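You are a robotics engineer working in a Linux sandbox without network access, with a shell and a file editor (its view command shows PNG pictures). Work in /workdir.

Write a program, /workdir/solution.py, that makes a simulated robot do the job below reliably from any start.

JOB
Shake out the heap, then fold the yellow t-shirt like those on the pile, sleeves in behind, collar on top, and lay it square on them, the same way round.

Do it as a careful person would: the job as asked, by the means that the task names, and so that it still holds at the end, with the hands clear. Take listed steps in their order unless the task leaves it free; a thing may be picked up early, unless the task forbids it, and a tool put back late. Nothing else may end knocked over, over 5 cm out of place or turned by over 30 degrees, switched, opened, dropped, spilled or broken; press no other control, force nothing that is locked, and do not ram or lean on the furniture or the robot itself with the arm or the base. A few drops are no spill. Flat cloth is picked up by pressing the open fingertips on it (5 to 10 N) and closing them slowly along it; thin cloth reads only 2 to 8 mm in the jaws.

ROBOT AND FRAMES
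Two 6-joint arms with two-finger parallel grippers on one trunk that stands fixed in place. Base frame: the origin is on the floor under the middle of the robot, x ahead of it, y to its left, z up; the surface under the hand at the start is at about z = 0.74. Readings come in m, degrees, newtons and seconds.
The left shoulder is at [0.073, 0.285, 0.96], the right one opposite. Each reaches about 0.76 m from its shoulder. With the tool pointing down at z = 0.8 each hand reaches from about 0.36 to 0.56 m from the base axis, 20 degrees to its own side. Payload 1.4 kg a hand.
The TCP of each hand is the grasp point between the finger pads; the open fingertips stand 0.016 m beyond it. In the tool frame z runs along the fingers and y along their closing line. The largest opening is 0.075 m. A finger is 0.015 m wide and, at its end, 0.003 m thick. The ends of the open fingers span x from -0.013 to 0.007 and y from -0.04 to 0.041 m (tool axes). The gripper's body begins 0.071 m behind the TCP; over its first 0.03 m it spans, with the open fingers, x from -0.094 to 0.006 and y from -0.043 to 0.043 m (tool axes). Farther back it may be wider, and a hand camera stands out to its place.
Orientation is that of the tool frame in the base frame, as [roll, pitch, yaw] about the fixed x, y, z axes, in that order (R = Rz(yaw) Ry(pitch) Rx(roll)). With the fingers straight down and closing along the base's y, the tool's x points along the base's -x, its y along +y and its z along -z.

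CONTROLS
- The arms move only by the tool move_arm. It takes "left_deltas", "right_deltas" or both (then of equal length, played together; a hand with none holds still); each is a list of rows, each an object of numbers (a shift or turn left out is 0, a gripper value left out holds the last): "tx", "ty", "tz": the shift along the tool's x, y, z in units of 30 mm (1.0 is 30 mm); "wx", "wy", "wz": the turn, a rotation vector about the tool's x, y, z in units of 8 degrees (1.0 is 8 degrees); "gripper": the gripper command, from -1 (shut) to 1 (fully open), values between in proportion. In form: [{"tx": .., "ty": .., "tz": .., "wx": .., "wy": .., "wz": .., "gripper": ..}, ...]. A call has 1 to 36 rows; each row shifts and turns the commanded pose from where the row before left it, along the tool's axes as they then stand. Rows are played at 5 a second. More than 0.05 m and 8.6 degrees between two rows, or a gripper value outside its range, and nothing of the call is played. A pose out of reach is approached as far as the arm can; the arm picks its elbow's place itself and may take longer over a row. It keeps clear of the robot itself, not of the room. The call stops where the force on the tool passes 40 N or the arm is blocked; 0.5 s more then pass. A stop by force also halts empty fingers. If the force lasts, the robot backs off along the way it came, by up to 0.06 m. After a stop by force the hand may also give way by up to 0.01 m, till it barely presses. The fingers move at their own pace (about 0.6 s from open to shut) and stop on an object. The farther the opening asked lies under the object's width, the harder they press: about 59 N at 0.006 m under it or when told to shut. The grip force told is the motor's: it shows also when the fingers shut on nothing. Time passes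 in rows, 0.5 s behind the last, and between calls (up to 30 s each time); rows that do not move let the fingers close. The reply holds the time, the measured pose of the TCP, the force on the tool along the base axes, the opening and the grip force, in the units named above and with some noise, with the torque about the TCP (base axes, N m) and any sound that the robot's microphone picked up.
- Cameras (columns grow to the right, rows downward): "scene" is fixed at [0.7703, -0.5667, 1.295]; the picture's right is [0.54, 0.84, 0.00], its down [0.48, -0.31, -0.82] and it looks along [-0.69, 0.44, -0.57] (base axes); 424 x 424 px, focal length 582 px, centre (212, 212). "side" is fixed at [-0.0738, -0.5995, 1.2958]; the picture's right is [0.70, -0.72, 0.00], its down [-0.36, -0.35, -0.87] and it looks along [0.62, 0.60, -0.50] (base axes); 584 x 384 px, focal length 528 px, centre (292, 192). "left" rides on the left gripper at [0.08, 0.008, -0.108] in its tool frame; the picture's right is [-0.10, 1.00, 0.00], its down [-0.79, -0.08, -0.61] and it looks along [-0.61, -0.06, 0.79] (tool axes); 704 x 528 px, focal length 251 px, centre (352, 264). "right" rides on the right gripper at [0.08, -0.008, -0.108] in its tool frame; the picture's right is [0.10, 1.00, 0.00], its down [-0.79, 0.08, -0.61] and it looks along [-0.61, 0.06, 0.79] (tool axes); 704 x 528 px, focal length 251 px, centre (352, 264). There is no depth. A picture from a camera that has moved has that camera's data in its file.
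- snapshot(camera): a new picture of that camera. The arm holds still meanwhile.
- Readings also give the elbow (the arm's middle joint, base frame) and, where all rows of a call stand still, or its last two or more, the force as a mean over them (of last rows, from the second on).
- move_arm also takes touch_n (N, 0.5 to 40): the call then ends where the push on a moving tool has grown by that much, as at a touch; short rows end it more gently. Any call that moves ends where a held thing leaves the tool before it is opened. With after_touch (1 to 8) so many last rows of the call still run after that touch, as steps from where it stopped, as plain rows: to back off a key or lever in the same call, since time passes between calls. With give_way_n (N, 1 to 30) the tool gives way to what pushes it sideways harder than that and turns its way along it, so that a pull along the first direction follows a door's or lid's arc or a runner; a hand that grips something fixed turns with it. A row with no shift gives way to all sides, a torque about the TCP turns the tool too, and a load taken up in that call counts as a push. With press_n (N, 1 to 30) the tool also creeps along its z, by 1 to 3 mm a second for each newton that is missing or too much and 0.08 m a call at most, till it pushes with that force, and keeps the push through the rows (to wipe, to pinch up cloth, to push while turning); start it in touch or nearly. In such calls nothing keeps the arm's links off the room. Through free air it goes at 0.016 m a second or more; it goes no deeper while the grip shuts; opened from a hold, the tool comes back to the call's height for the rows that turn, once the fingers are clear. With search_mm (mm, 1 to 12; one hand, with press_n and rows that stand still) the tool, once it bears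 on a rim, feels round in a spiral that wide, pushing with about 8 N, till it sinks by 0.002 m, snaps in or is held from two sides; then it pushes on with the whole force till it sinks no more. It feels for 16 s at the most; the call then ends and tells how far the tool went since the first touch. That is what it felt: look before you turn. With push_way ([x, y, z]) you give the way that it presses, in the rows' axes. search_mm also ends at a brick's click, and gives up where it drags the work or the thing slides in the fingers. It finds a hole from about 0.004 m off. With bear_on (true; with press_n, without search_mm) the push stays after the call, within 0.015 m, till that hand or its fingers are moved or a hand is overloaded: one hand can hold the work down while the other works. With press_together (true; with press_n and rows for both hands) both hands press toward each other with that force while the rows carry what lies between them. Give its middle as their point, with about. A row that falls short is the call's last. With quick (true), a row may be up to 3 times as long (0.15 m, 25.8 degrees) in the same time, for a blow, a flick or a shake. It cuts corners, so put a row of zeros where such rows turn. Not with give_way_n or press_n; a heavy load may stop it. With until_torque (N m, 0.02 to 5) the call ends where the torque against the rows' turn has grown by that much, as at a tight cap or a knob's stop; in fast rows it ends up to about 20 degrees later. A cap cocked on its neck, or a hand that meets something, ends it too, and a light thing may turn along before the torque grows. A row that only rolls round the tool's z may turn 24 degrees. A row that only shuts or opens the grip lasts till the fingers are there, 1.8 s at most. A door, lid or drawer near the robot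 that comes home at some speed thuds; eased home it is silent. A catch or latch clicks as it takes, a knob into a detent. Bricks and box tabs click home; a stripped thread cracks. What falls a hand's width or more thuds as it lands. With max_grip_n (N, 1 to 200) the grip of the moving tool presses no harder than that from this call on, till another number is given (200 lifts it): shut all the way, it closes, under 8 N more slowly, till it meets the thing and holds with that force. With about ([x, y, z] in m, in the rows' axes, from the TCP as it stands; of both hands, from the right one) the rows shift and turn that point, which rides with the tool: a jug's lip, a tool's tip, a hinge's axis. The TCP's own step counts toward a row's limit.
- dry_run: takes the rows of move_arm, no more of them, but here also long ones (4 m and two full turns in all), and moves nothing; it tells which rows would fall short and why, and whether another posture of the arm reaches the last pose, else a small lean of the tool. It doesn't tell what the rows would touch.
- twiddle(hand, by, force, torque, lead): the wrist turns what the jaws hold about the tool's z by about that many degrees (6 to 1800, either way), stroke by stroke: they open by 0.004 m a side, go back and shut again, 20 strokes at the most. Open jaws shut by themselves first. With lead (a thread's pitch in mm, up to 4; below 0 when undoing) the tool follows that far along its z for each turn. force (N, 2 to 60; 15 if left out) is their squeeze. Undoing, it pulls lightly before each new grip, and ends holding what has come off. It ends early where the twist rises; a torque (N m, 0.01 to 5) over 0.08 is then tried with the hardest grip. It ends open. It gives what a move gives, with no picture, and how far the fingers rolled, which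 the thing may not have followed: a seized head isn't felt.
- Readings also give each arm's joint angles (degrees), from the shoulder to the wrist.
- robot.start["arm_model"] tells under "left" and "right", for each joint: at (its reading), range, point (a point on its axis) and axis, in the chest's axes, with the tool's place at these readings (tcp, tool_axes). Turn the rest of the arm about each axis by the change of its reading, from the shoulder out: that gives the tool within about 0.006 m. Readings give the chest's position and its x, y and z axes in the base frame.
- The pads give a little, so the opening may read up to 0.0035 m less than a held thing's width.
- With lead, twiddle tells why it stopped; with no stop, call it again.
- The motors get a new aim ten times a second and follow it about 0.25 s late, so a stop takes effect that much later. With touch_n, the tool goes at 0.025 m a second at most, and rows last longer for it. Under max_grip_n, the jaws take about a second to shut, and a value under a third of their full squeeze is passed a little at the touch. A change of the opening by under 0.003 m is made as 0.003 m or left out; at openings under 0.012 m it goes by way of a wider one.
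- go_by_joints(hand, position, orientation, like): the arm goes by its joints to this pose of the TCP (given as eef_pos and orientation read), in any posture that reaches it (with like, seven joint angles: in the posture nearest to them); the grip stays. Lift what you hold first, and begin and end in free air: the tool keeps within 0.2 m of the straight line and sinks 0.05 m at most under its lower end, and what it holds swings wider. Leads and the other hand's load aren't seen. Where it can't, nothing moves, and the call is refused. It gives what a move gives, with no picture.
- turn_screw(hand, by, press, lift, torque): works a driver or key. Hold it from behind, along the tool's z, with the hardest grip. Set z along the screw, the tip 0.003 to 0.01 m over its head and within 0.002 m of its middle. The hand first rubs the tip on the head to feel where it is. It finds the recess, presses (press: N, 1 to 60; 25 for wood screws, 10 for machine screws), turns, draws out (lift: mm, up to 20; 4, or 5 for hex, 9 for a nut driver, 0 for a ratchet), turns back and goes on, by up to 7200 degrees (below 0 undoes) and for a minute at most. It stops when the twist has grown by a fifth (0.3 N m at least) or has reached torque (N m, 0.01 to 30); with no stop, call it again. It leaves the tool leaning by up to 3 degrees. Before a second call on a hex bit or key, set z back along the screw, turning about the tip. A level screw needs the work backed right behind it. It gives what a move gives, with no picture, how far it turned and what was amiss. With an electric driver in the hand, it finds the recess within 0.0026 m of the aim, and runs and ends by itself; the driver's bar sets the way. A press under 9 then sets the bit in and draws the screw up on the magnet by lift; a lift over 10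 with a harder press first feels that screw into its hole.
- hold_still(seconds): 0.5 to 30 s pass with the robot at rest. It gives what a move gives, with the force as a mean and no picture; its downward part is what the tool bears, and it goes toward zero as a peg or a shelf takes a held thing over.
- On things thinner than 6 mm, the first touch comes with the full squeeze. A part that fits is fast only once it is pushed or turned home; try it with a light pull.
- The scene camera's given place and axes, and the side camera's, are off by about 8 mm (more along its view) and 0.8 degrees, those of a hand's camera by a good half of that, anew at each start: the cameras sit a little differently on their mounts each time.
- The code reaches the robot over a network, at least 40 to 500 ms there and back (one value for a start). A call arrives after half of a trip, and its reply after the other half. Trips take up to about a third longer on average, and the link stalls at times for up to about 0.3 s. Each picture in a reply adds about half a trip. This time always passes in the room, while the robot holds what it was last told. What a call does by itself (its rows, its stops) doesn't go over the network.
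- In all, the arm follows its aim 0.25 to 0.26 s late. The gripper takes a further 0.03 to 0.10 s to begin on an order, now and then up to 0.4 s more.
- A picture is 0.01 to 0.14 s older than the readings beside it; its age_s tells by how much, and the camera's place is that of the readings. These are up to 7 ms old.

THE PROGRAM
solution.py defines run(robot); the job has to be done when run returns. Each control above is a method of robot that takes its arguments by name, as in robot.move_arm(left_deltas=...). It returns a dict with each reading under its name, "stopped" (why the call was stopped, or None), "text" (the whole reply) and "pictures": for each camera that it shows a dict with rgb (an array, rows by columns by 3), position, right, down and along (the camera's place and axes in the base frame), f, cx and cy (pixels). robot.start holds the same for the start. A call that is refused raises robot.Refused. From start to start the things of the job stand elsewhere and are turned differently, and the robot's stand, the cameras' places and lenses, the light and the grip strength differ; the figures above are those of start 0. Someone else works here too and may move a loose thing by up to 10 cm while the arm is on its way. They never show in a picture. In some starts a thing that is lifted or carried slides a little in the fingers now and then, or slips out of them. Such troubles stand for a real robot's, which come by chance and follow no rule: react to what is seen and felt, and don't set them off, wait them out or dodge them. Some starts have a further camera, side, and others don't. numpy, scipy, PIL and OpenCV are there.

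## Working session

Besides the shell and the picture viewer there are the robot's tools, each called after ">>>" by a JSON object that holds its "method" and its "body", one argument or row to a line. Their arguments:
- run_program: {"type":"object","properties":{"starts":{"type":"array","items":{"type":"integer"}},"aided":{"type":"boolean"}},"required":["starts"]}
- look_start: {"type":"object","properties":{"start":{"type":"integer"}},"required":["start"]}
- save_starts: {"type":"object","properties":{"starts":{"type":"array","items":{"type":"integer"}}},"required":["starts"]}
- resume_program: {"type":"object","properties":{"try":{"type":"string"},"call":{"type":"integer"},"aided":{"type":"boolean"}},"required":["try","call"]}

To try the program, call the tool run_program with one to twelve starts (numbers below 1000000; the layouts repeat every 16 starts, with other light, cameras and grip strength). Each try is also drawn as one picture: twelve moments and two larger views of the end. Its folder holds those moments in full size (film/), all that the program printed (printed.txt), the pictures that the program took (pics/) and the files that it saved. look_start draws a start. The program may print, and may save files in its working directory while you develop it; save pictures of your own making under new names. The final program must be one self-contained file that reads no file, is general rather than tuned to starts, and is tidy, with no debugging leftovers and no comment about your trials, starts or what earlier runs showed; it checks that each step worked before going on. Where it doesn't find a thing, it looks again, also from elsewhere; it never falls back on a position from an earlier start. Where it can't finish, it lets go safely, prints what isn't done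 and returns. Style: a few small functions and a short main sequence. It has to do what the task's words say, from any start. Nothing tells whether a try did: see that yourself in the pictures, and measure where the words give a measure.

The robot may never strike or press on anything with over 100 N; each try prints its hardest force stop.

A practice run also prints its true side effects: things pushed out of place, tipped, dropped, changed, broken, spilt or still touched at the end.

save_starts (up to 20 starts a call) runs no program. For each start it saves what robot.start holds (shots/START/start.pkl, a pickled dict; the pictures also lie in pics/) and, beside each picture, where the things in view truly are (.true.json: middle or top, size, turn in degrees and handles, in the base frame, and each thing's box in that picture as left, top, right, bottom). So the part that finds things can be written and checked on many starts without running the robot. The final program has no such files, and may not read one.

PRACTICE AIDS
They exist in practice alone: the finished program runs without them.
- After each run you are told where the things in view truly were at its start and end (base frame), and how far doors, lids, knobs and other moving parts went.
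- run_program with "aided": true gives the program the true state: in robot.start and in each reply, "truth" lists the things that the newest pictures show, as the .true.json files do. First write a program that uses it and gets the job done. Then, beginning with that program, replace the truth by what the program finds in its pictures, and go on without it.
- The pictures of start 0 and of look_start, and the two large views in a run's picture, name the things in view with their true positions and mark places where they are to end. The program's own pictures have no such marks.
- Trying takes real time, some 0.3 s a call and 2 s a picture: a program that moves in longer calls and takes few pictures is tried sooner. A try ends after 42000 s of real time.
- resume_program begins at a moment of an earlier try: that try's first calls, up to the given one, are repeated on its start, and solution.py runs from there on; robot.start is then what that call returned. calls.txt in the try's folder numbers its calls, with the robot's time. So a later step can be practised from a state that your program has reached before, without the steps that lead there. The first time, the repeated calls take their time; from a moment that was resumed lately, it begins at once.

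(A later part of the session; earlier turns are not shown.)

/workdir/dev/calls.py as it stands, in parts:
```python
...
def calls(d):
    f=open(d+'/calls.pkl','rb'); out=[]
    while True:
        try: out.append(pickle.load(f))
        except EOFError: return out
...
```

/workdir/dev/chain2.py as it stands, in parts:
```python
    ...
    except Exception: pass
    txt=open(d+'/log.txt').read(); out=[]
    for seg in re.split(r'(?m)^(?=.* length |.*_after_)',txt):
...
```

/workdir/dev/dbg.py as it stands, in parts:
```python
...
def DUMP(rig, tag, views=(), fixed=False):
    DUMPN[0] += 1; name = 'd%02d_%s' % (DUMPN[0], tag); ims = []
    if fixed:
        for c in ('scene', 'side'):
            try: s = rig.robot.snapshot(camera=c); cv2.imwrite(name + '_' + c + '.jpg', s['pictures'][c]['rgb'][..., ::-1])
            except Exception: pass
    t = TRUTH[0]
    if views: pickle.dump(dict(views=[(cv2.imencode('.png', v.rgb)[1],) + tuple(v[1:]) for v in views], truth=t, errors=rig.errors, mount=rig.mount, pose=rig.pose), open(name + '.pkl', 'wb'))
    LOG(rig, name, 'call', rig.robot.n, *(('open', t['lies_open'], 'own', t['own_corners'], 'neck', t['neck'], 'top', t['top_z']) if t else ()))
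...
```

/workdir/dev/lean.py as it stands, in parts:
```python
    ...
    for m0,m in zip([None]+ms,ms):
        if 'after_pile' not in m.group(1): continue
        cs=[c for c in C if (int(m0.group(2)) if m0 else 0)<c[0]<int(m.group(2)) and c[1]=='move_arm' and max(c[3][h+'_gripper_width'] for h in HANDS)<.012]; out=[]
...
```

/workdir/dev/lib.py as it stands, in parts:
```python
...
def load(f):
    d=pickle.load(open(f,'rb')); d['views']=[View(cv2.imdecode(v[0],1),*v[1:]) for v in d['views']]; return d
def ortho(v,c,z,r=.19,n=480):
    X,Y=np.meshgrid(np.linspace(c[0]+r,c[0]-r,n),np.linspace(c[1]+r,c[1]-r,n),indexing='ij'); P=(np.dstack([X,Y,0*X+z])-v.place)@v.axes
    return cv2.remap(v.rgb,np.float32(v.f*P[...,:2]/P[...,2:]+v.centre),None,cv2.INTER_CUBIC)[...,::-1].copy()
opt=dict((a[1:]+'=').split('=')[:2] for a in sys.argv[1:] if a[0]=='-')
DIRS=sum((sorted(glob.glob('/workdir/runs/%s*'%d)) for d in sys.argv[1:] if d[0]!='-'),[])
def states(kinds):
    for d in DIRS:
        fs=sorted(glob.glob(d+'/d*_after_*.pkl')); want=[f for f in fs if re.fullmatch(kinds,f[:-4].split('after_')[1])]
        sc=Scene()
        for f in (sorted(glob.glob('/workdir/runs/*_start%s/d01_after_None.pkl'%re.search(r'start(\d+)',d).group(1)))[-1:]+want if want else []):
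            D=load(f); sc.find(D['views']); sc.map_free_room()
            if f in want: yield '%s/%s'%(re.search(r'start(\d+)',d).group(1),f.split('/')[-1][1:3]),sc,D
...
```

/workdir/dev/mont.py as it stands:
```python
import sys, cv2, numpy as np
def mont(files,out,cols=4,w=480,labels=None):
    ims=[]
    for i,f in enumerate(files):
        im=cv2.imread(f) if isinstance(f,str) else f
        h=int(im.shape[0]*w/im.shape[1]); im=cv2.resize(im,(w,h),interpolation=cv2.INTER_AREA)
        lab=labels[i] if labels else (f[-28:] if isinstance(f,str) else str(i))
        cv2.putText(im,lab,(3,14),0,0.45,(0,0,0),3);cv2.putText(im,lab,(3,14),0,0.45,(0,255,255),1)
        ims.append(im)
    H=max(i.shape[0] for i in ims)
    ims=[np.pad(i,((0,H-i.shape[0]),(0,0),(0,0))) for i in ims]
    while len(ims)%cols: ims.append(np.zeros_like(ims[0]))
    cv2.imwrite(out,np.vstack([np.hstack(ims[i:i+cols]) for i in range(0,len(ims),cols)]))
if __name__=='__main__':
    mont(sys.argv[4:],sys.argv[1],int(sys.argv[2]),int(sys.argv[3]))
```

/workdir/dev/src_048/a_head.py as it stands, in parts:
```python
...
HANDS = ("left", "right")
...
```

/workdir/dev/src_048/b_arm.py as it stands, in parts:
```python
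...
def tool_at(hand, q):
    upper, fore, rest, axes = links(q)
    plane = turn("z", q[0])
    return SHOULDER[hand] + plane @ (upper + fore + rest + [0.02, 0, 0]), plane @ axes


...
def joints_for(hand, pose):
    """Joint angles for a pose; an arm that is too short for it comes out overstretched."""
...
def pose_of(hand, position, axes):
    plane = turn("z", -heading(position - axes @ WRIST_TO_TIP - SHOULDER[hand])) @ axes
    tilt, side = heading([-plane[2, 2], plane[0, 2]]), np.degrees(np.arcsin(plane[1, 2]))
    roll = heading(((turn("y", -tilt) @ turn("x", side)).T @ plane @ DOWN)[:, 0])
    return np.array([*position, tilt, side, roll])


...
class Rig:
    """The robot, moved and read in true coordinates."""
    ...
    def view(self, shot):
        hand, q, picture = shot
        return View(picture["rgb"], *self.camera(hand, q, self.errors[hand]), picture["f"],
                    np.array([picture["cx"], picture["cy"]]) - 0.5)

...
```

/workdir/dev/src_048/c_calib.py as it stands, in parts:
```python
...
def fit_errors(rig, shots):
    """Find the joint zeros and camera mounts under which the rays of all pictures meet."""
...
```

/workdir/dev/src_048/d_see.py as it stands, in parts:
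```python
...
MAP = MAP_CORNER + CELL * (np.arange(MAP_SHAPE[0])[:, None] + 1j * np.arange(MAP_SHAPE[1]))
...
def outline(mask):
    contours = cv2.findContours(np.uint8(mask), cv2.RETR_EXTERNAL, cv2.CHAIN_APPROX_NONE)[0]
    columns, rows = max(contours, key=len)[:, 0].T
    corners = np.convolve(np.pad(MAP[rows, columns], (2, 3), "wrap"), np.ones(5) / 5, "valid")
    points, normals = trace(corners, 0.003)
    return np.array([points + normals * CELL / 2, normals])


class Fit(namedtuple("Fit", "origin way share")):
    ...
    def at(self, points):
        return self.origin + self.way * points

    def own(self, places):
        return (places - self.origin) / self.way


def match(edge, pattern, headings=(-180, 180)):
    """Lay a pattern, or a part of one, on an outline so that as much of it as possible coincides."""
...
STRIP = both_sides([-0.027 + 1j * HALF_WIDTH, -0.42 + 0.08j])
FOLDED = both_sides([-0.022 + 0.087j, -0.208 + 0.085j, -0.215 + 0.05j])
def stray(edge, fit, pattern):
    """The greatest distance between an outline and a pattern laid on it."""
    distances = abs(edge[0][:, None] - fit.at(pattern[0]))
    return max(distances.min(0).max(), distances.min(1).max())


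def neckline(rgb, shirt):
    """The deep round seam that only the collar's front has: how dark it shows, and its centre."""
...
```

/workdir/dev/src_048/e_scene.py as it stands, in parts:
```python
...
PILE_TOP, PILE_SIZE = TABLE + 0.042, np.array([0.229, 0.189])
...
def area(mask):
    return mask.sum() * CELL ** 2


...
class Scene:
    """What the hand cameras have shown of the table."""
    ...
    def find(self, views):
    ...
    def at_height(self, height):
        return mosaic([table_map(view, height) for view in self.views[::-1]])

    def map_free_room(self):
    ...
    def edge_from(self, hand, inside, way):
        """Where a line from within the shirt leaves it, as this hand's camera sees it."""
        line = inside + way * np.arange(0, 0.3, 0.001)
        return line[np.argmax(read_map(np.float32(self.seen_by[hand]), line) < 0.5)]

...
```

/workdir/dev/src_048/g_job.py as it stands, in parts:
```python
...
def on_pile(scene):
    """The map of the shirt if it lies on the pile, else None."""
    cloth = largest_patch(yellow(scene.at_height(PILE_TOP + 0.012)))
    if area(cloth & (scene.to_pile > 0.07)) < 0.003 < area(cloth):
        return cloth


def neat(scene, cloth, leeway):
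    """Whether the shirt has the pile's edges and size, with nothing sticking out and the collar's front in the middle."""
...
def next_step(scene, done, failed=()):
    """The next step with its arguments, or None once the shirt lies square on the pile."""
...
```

View /workdir/runs/048_start79/film.png

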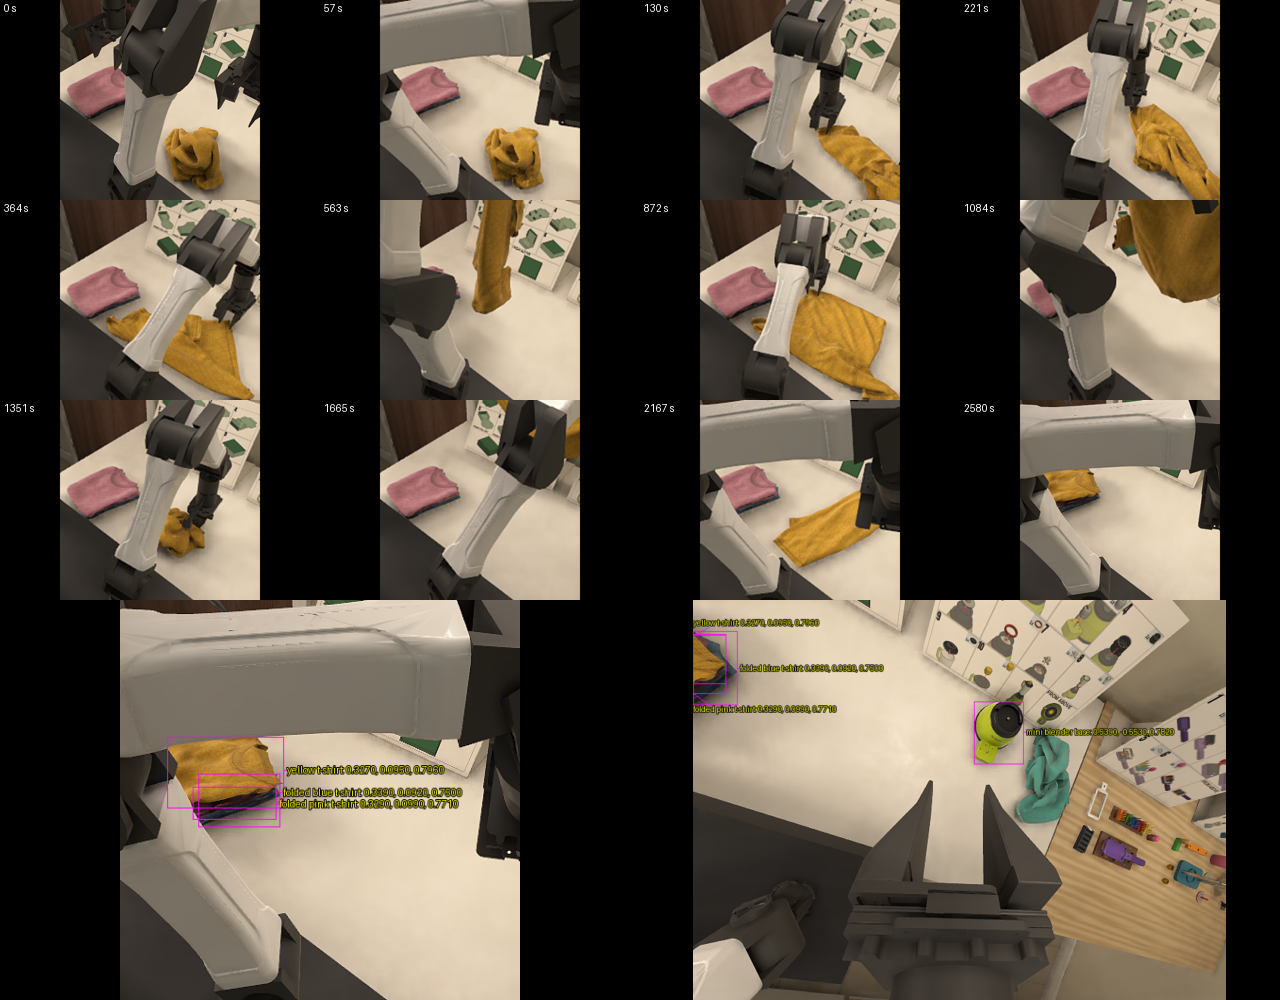

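>>> {"method": "save_starts", "body": {
  "starts": [76,77,78,79,80,81,82,83,84,85,86,87]
}}

```text
shots/76: start.pkl, pics/000_scene.true.json, pics/000_right.true.json, pics/000_left.true.json, pics/000_side.true.json
shots/77: start.pkl, pics/000_scene.true.json, pics/000_right.true.json, pics/000_left.true.json, pics/000_side.true.json
shots/78: start.pkl, pics/000_scene.true.json, pics/000_right.true.json, pics/000_left.true.json, pics/000_side.true.json
shots/79: start.pkl, pics/000_scene.true.json, pics/000_right.true.json, pics/000_left.true.json, pics/000_side.true.json
shots/80: start.pkl, pics/000_scene.true.json, pics/000_right.true.json, pics/000_left.true.json, pics/000_side.true.json
shots/81: start.pkl, pics/000_scene.true.json, pics/000_right.true.json, pics/000_left.true.json, pics/000_side.true.json
shots/82: start.pkl, pics/000_scene.true.json, pics/000_right.true.json, pics/000_left.true.json, pics/000_side.true.json
shots/83: start.pkl, pics/000_scene.true.json, pics/000_right.true.json, pics/000_left.true.json, pics/000_side.true.json
shots/84: start.pkl, pics/000_scene.true.json, pics/000_right.true.json, pics/000_left.true.json, pics/000_side.true.json
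shots/85: start.pkl, pics/000_scene.true.json, pics/000_right.true.json, pics/000_left.true.json, pics/000_side.true.json
shots/86: start.pkl, pics/000_scene.true.json, pics/000_right.true.json, pics/000_left.true.json, pics/000_side.true.json
shots/87: start.pkl, pics/000_scene.true.json, pics/000_right.true.json, pics/000_left.true.json, pics/000_side.true.json
```

```bash
cd /workdir; ls runs/048_start86/pics | grep png | sort -n | tr '\n' ' '; cat runs/048_start86/pics/193_left.json; grep snapshot runs/048_start86/calls.txt | cut -d' ' -f1,2 | tr '\n' ','
```

```text
000_left.png 000_right.png 000_scene.png 000_side.png 001_left.png 002_right.png 005_left.png 006_right.png 008_left.png 009_right.png 012_left.png 013_right.png 016_left.png 017_right.png 020_left.png 021_right.png 023_left.png 024_right.png 027_left.png 028_right.png 031_left.png 032_right.png 035_left.png 047_left.png 048_left.png 074_left.png 075_right.png 078_left.png 089_left.png 090_right.png 093_left.png 112_left.png 113_right.png 116_left.png 136_left.png 137_right.png 140_left.png 156_left.png 157_right.png 160_left.png 174_left.png 175_right.png 178_left.png 193_left.png 194_right.png 196_left.png {"position": [0.2991, 0.1122, 1.2824], "right": [-0.0035, -0.9511, 0.3091], "down": [-0.9713, 0.0768, 0.2252], "along": [-0.2379, -0.2994, -0.924], "f": 250.6, "cx": 352.0, "cy": 264.0, "age_s": 0.016}1 0.3,2 1.0,4 6.1,5 6.9,7 10.4,8 11.0,10 13.5,11 14.2,13 17.5,14 18.2,16 22.4,17 23.1,19 25.8,20 26.5,22 31.3,23 32.0,25 36.4,26 37.1,28 45.3,37 77.3,38 77.9,57 124.5,58 125.2,60 133.3,68 164.2,69 164.9,71 172.9,87 220.6,88 221.3,90 229.4,107 276.7,108 277.4,110 285.4,124 330.9,125 331.6,127 339.7,139 398.5,140 399.2,142 407.2,156 441.7,157 442.4,159 450.4,
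```

```bash
cd /workdir/dev; cat > rebuild.py <<'E'
"""rebuild.py RUN: dumps + log.txt for a final-build run, from its pictures (needs save_starts)."""
from lib import *
import json
NM={shake_out:'shake',spread_by_sleeves:'sleeves',lay_flat:'flat',fold_sides:'sides',fold_onto_pile:'pile',take_off_pile:'off'}
np.set_printoptions(precision=3,suppress=True,linewidth=170)
for d in DIRS:
    k=re.search(r'start(\d+)',d).group(1); st=pickle.load(open('/workdir/shots/%s/start.pkl'%k,'rb'))
    for f in glob.glob(d+'/d[0-9]*.pkl'): os.remove(f)
    class R:
        start=st
        def snapshot(s,camera): return st
    rig=Rig(R()); [rig.snapshot(h) for h in HANDS]
    fs=sorted([f for f in glob.glob(d+'/pics/*.png') if '/000_' not in f],key=lambda f:int(os.path.basename(f).split('_')[0]))
    T=[l.split()[:2] for l in open(d+'/calls.txt') if 'snapshot' in l]; shots=[]
    for f in fs:
        h=f[:-4].split('_')[-1]; p=json.load(open(f[:-3]+'json')); p['rgb']=cv2.imread(f)[...,::-1].copy()
        A=Rotation.from_matrix(np.stack([p[x] for x in ('right','down','along')],1)).as_matrix()@rig.mount[h][1].T
        shots.append((h,joints_for(h,pose_of(h,p['position']-A@rig.mount[h][0],A)),p))
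    n=fit_errors(rig,shots[:16]); L=open(d+'/log.txt','w'); i=16; sc=Scene(); done=[]; N=0; out=[]; last='None'
    def LOG(r,*a): print('%6s 0'%T[i][1],*a,file=L)
    def dump(tag,vs):
        global N; N+=1; name='d%02d_%s'%(N,tag); LOG(0,name,'call',T[i+len(vs)-1][0])
        pickle.dump(dict(views=[(cv2.imencode('.png',v.rgb)[1],)+tuple(v[1:]) for v in vs],truth=None,errors=rig.errors,mount=rig.mount),open(d+'/'+name+'.pkl','wb'))
    while i<len(shots):
        h,q,_=shots[i]; z=tool_at(h,q)[0][2]
        if z<1.06:
            out.append(h[0]); LOG(0,'tip',h,os.path.basename(fs[i])); i+=1; continue
        vs=[rig.view(shots[i+j]) for j in (1,2,0)]
        if sc.find(vs):
            sc.map_free_room()
            if last=='pile': dump('after_pile',vs); last='pat'
            else:
                dump('after_'+last,vs); s=next_step(sc,done); last=NM[s[0]] if s else 'END'; out.append(' [%d@%s]%s '%(N,T[i][1].split('.')[0],last)); done+=[s[0]] if s else []
        i+=3
    print(k,n,''.join(out)); L.close()
E
time python3 rebuild.py 048; grep -H "pile stray" ../runs/048*/log.txt | cut -c17-200; for k in ../runs/048*; do echo $k $(grep -E "go_by" $k/calls.txt | cut -d' ' -f2); done
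```

```text
76 1133  [1@23]shake lrll [2@122]sleeves  [3@171]flat  [4@219]sides  [5@266]pile  [7@401]off  [8@439]shake lrlrll [9@563]sleeves  [10@590]shake  [11@638]shake  [12@685]sleeves  [13@734]flat  [14@782]sides  [15@826]pile  [17@912]off 
77 1658  [1@26]shake lrlrll [2@156]sleeves  [3@206]flat  [4@256]sleeves  [5@305]flat  [6@354]sides  [7@402]pile  [9@492]END 
78 1252  [1@28]shake ll [2@106]sleeves  [3@154]flat  [4@204]sides  [5@252]pile  [7@375]off  [8@414]shake  [9@454]shake lrlrlrll [10@608]shake ll [11@687]sleeves  [12@742]flat  [13@793]sides  [14@841]pile  [16@931]END 
79 1560  [1@27]shake  [2@56]shake lrlrlrlllrll [3@271]shake ll [4@347]shake ll [5@422]shake llll [6@533]shake ll [7@610]shake lrll [8@719]shake lrlrll [9@854]shake ll [10@928]shake ll [11@1006]sleeves  [12@1054]flat  [13@1103]sides  [14@1156]pile  [16@1275]off  [17@1323]shake lrll [18@1426]sleeves  [19@1475]flat  [20@1523]shake ll [21@1600]shake ll [22@1676]sleeves  [23@1726]flat  [24@1774]shake  [25@1826]shake lrll [26@1936]shake ll [27@2020]sleeves  [28@2069]flat  [29@2118]sides  [30@2166]shake lrlrll [31@2300]sleeves  [32@2349]flat  [33@2396]sides  [34@2450]pile  [36@2568]off 
80 1790  [1@34]shake lrll [2@145]shake ll [3@229]shake lrll [4@345]shake ll [5@436]sleeves  [6@488]flat  [7@541]sides  [8@597]pile  [10@689]END 
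81 2022  [1@35]shake lrlllrlllrll [2@295]sleeves  [3@354]flat  [4@409]sides  [5@462]pile  [7@559]END 
82 1184  [1@29]shake lrlrlllrllllll [2@304]shake lrlrlrll [3@477]shake ll [4@554]sleeves  [5@611]flat  [6@630]sleeves  [7@681]sides  [8@736]pile  [10@828]END 
83 1620  [1@28]shake lrll [2@135]shake lrll [3@238]sleeves  [4@288]shake ll [5@367]shake lrlrlrlrlrll [6@586]shake lrlllllrll [7@796]sleeves  [8@853]flat  [9@904]sides  [10@953]pile  [12@1044]END 
84 1454  [1@30]shake lrlrlrlrlrlrlrlrlrlr [2@358]shake lrlrlrlrlrlrlrlrllll [3@694]sleeves  [4@747]flat  [5@798]sides  [6@846]pile  [8@937]END 
85 1258  [1@29]shake  [2@61]shake lrlllllrlrll [3@303]sleeves  [4@354]flat  [5@404]shake lrlllrll [6@589]shake ll [7@666]shake lllllrll [8@850]sleeves  [9@900]flat  [10@951]sides  [11@1015]shake lrlllrll [12@1188]shake ll [13@1269]sleeves  [14@1325]flat  [15@1375]sides  [16@1423]pile  [18@1527]off  [19@1567]shake lrlrlllllrll [20@1805]shake ll [21@1888]sleeves  [22@1933]flat  [23@1984]sleeves  [24@2037]flat  [25@2088]sides  [26@2139]pile  [28@2270]off 
86 1105  [1@36]shake ll [2@124]sleeves  [3@164]shake  [4@220]shake  [5@276]sides  [6@330]pile  [8@441]END 
87 1593  [1@26]shake lrlrlrlllrll [2@241]shake lrll [3@346]sleeves  [4@397]flat  [5@446]sides  [6@498]pile  [8@590]END 
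../runs/048_start76 582.6 583.4
../runs/048_start77
../runs/048_start78 439.8 440.7
../runs/048_start79
../runs/048_start80
../runs/048_start81
../runs/048_start82
../runs/048_start83
../runs/048_start84
../runs/048_start85
../runs/048_start86
../runs/048_start87
real	2m30.029s
user	2m45.375s
sys	0m3.537s
```

```bash
cd /workdir/dev; sed -i 's/^    def dump(tag,vs):/    import lib; lib.LOG=LOG\n    def dump(tag,vs):/' rebuild.py; cat > t5.py <<'E'
from lib import *
import lib
ims=[];labs=[]; np.set_printoptions(precision=3,suppress=True,linewidth=170)
for name,sc,D in states('pat|sides'):
    cl=on_pile(sc)
    if cl is None: continue
    lib.LOG=lambda r,*a:print(name,*a); ok=neat(sc,cl,.019); lib.LOG=lambda *a:0
    c=sc.pile.at(-0.108); im=ortho(D['views'][2],[c.real,c.imag],.795,.16)
    for p in sc.pile.at(FOLDED[0]): cv2.circle(im,(int(240-(p-c).imag/.16*240),int(240-(p-c).real/.16*240)),1,(255,0,0),-1)
    ims.append(im); labs.append(name+' '+str(ok))
mont(ims,'m1.png',5,390,labs)
E
python3 t5.py 048
```

```text
76/07 pile stray 0.029 uncovered 0.0000 neck 0.083 out 0.008 (-0.006-0.036j) [ 0.    -0.003  0.003  0.01 ]
76/17 pile stray 0.022 uncovered 0.0000 neck 0.075 out 0.006 (-0.01-0.028j) [-0.006 -0.007  0.005  0.009]
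77/09 pile stray 0.011 uncovered 0.0000 neck 0.088 out 0.006 (-0.01-0.004j) [-0.003  0.009 -0.006  0.   ]
78/07 pile stray 0.026 uncovered 0.0002 neck 0.067 out 0.007 (-0.018-0.036j) [-0.01  -0.012  0.001  0.013]
78/16 pile stray 0.012 uncovered 0.0001 neck 0.080 out 0.006 (-0.021-0.015j) [-0.009  0.004  0.     0.006]
79/16 pile stray 0.031 uncovered 0.0000 neck 0.051 out 0.006 (-0.024-0.036j) [-0.002 -0.002 -0.006  0.021]
79/36 pile stray 0.027 uncovered 0.0004 neck 0.019 out 0.006 (-0.006-0.034j) [ 0.003 -0.008 -0.006  0.019]
80/10 pile stray 0.015 uncovered 0.0000 neck 0.070 out 0.006 (0.008-0.013j) [-0.004  0.013 -0.001  0.003]
81/07 pile stray 0.017 uncovered 0.0000 neck 0.075 out 0.006 (-0.004-0.009j) [-0.     0.015  0.002 -0.   ]
82/10 pile stray 0.013 uncovered 0.0000 neck 0.103 out 0.010 (-0.013-0.003j) [-0.013  0.002  0.003  0.009]
83/12 pile stray 0.010 uncovered 0.0000 neck 0.066 out 0.006 (-0.024+0.006j) [-0.009 -0.005  0.001  0.003]
84/08 pile stray 0.010 uncovered 0.0000 neck 0.071 out 0.007 (-0.024+0j) [-0.002  0.008 -0.004  0.001]
85/18 pile stray 0.030 uncovered 0.0000 neck 0.078 out 0.008 (-0.006-0.028j) [-0.005 -0.003 -0.003 -0.004]
85/28 pile stray 0.023 uncovered 0.0000 neck 0.075 out 0.008 (-0.018-0.019j) [-0.007  0.013 -0.005  0.003]
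86/08 pile stray 0.016 uncovered 0.0000 neck 0.103 out 0.006 (-0.009-0.015j) [-0.008  0.009 -0.001  0.006]
87/08 pile stray 0.012 uncovered 0.0000 neck 0.072 out 0.006 (-0.018-0.012j) [-0.011  0.01   0.007  0.001]
```

View /workdir/dev/m1.png

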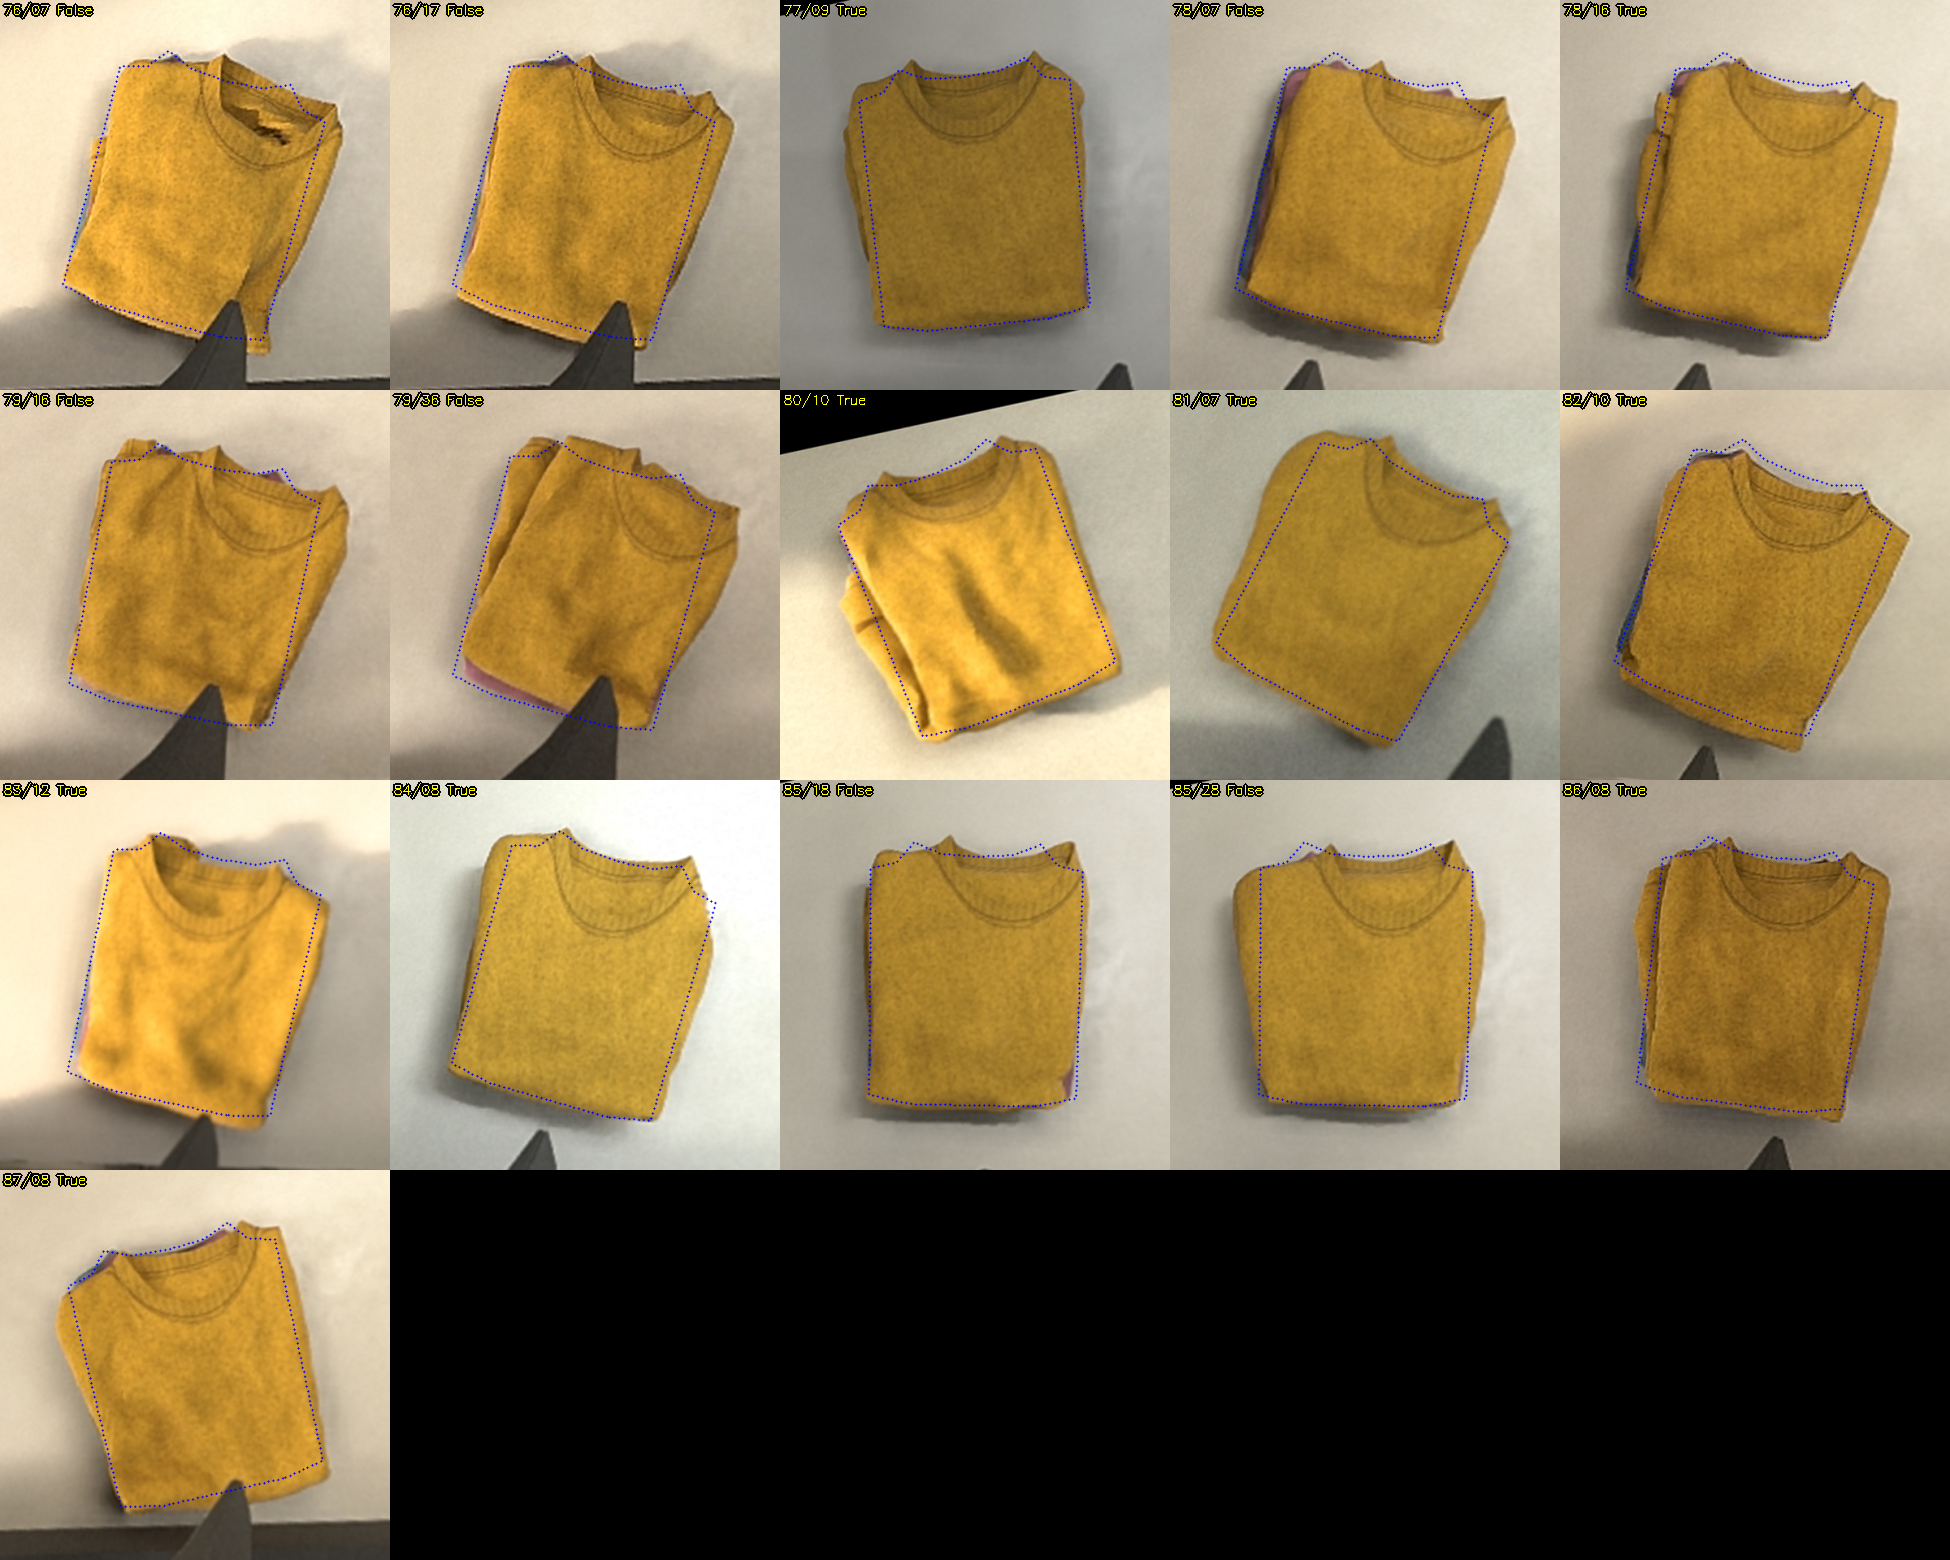

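```bash
cd /workdir/dev; cat > bias.py <<'E'
"""bias.py RUN..: collar offset in flat -> strip -> pile"""
from lib import *
import lib
ims=[];labs=[]; prev=None; prevflat=None; rows=[]
for name,sc,D in states('.*'):
    cl=on_pile(sc)
    if cl is None:
        if area(sc.shirt)>.105: prevflat=D; fc=MAP[sc.shirt].mean(); continue
        if not .055<area(sc.shirt)<.085: continue
        e=outline(sc.shirt); st=match(e,STRIP,(-54,55))
        if stray(e,st,STRIP)>.035: continue
        dk,ce=zip(*(neckline(r,st) for r,_ in sc.maps)); o=st.own(np.array(ce)[np.array(dk)>.033].mean())
        ed=[(st.own(sc.edge_from('left',st.at(a),1j*st.way)).imag-o.imag,st.own(sc.edge_from('right',st.at(a),-1j*st.way)).imag-o.imag) for a in (-.06,-.14,-.215,-.29,-.37)]
        prev=(name,st,o,ed,D,MAP[sc.shirt].mean(),stray(e,st,STRIP)); continue
    if prev is None: continue
    nm,st,o,ed,SD,c0,sy=prev; prev=None
    dk,ce=neckline(sc.at_height(PILE_TOP+.025),sc.pile); ce=sc.pile.own(ce); mid=sc.pile.own(MAP[cl].mean())
    print(nm,'strip way %3d at (%.2f,%.2f) stray %2d collar %3d'%(np.angle(st.way,deg=1),st.at(-.215).real,st.at(-.215).imag,1e3*sy,1e3*o.imag),' '.join('%d/%d'%(1e3*l,1e3*r) for l,r in ed),'| pile way %3d at (%.2f,%.2f) collar %3d mid %3d'%(np.angle(sc.pile.way,deg=1),sc.pile.origin.real,sc.pile.origin.imag,1e3*ce.imag,1e3*mid.imag))
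    if re.fullmatch(opt.get('s','.*'),nm):
        c=sc.pile.at(-0.108)
        ims+=[ortho(prevflat['views'][1],[fc.real,fc.imag],.745,.28),ortho(SD['views'][1],[c0.real,c0.imag],.75,.24),ortho(D['views'][2],[c.real,c.imag],.795,.16)]; labs+=[nm]*3
mont(ims,'m1.png',6,325,labs)
E
time python3 bias.py 046 047 048 '-s=(76|78|79|85|84)/.*'
```

```text
52/06 strip way  -4 at (0.42,-0.21) stray 14 collar  -3 86/-84 90/-91 95/-93 92/-85 89/-79 | pile way -16 at (0.45,0.01) collar  -2 mid   1
53/21 strip way   0 at (0.39,-0.20) stray 25 collar -12 95/-53 95/-63 94/-65 92/-66 88/-64 | pile way  -1 at (0.47,0.08) collar   0 mid   7
54/06 strip way  -4 at (0.41,-0.21) stray 19 collar   4 68/-74 69/-81 71/-82 71/-80 71/-81 | pile way  -7 at (0.45,0.08) collar   3 mid  -3
55/07 strip way   0 at (0.40,-0.22) stray 18 collar   5 76/-80 79/-91 80/-90 79/-91 76/-82 | pile way  12 at (0.40,0.13) collar   0 mid   3
56/18 strip way   0 at (0.40,-0.18) stray 20 collar   0 75/-68 78/-78 81/-81 82/-80 79/-79 | pile way  -8 at (0.42,0.07) collar   3 mid   2
60/09 strip way   0 at (0.39,-0.22) stray 17 collar  -5 93/-77 93/-85 94/-86 92/-82 87/-75 | pile way -15 at (0.40,0.07) collar  -7 mid   0
64/10 strip way  -9 at (0.41,-0.22) stray 14 collar  -8 88/-66 89/-71 93/-75 95/-76 90/-73 | pile way  22 at (0.54,0.12) collar -23 mid  -9
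65/21 strip way   0 at (0.39,-0.18) stray 19 collar  -1 79/-79 82/-80 82/-82 83/-75 81/-65 | pile way -28 at (0.41,0.12) collar  -5 mid  -1
66/06 strip way  -5 at (0.41,-0.24) stray 12 collar -10 88/-66 88/-70 91/-68 91/-70 91/-70 | pile way -20 at (0.43,-0.02) collar -14 mid  -4
67/07 strip way  -8 at (0.40,-0.22) stray 15 collar  -1 79/-75 80/-78 84/-83 84/-82 86/-79 | pile way -11 at (0.44,0.06) collar   4 mid   2
69/18 strip way   0 at (0.39,-0.23) stray 31 collar  -7 95/-55 90/-66 90/-70 90/-72 86/-72 | pile way  -1 at (0.47,0.08) collar  -5 mid   4
70/06 strip way  -4 at (0.41,-0.20) stray 14 collar  -1 80/-78 79/-81 79/-84 80/-78 81/-81 | pile way  -8 at (0.44,0.08) collar  -2 mid  -1
71/07 strip way   0 at (0.40,-0.27) stray 18 collar  -9 91/-67 91/-71 94/-74 92/-76 91/-73 | pile way  13 at (0.39,0.13) collar   0 mid   4
72/20 strip way   0 at (0.41,-0.25) stray 14 collar   4 77/-85 79/-91 81/-93 80/-96 80/-94 | pile way  -8 at (0.42,0.07) collar   7 mid   2
73/09 strip way  -1 at (0.40,-0.21) stray 17 collar   1 78/-71 78/-80 78/-84 79/-81 79/-83 | pile way  25 at (0.48,0.22) collar  -4 mid   0
74/15 strip way -10 at (0.40,-0.23) stray 21 collar   0 82/-76 82/-80 83/-84 84/-85 84/-84 | pile way  32 at (0.44,0.18) collar -22 mid  -1
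75/06 strip way -10 at (0.42,-0.22) stray 21 collar   1 82/-70 78/-78 79/-80 80/-80 78/-77 | pile way  -8 at (0.46,0.07) collar -14 mid   0
76/05 strip way   0 at (0.40,-0.26) stray 25 collar   0 89/-77 85/-87 85/-95 89/-85 86/-68 | pile way -15 at (0.41,0.07) collar -36 mid  -5
76/15 strip way -12 at (0.42,-0.24) stray 23 collar   3 82/-78 80/-84 80/-88 79/-89 78/-82 | pile way -15 at (0.41,0.07) collar -25 mid  -6
77/07 strip way  -4 at (0.41,-0.19) stray 12 collar   1 84/-80 84/-86 86/-88 86/-90 84/-86 | pile way   5 at (0.47,0.20) collar  -4 mid   4
78/05 strip way  -9 at (0.42,-0.22) stray 17 collar  -5 84/-66 85/-75 87/-77 87/-75 84/-68 | pile way -13 at (0.47,0.00) collar -34 mid -10
78/14 strip way -12 at (0.41,-0.22) stray 23 collar   6 76/-74 73/-80 73/-83 73/-85 71/-85 | pile way -13 at (0.47,0.00) collar -14 mid  -3
79/14 strip way  -5 at (0.39,-0.25) stray 26 collar -19 96/-60 98/-58 104/-61 103/-63 98/-62 | pile way -11 at (0.41,0.08) collar -36 mid  -6
79/34 strip way -10 at (0.41,-0.23) stray 22 collar -17 86/-61 89/-65 94/-62 97/-58 97/-48 | pile way -15 at (0.41,0.08) collar  33 mid  -7
80/08 strip way -11 at (0.44,-0.23) stray 18 collar   2 75/-74 79/-82 78/-87 79/-86 79/-82 | pile way  21 at (0.54,0.11) collar  -8 mid   0
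81/05 strip way   0 at (0.39,-0.13) stray 11 collar   1 78/-84 79/-87 80/-88 81/-85 82/-84 | pile way -28 at (0.41,0.12) collar  -5 mid   5
82/08 strip way  -6 at (0.40,-0.23) stray 16 collar  -6 93/-72 92/-76 91/-76 92/-75 86/-79 | pile way -21 at (0.43,-0.02) collar  -2 mid  -4
83/10 strip way -11 at (0.42,-0.23) stray 17 collar  10 68/-87 69/-88 68/-89 68/-87 70/-79 | pile way -12 at (0.44,0.05) collar   7 mid  -3
84/06 strip way -11 at (0.42,-0.24) stray 21 collar   5 76/-82 79/-91 79/-93 79/-92 75/-84 | pile way -16 at (0.45,0.01) collar   0 mid   2
85/16 strip way -10 at (0.42,-0.25) stray 25 collar  -1 82/-74 84/-86 86/-86 84/-83 82/-73 | pile way  -1 at (0.47,0.08) collar -28 mid   1
85/26 strip way -10 at (0.42,-0.25) stray 21 collar  -1 85/-69 85/-82 88/-85 88/-82 86/-80 | pile way  -1 at (0.47,0.08) collar -17 mid   3
86/06 strip way  -5 at (0.41,-0.21) stray 12 collar  -8 88/-71 86/-73 88/-73 88/-74 88/-72 | pile way  -7 at (0.45,0.08) collar -14 mid  -2
87/06 strip way  -3 at (0.41,-0.25) stray 16 collar -17 101/-70 104/-71 106/-66 105/-65 102/-73 | pile way  12 at (0.40,0.13) collar -11 mid  -1
real	3m11.462s
user	3m9.102s
sys	0m1.504s
```

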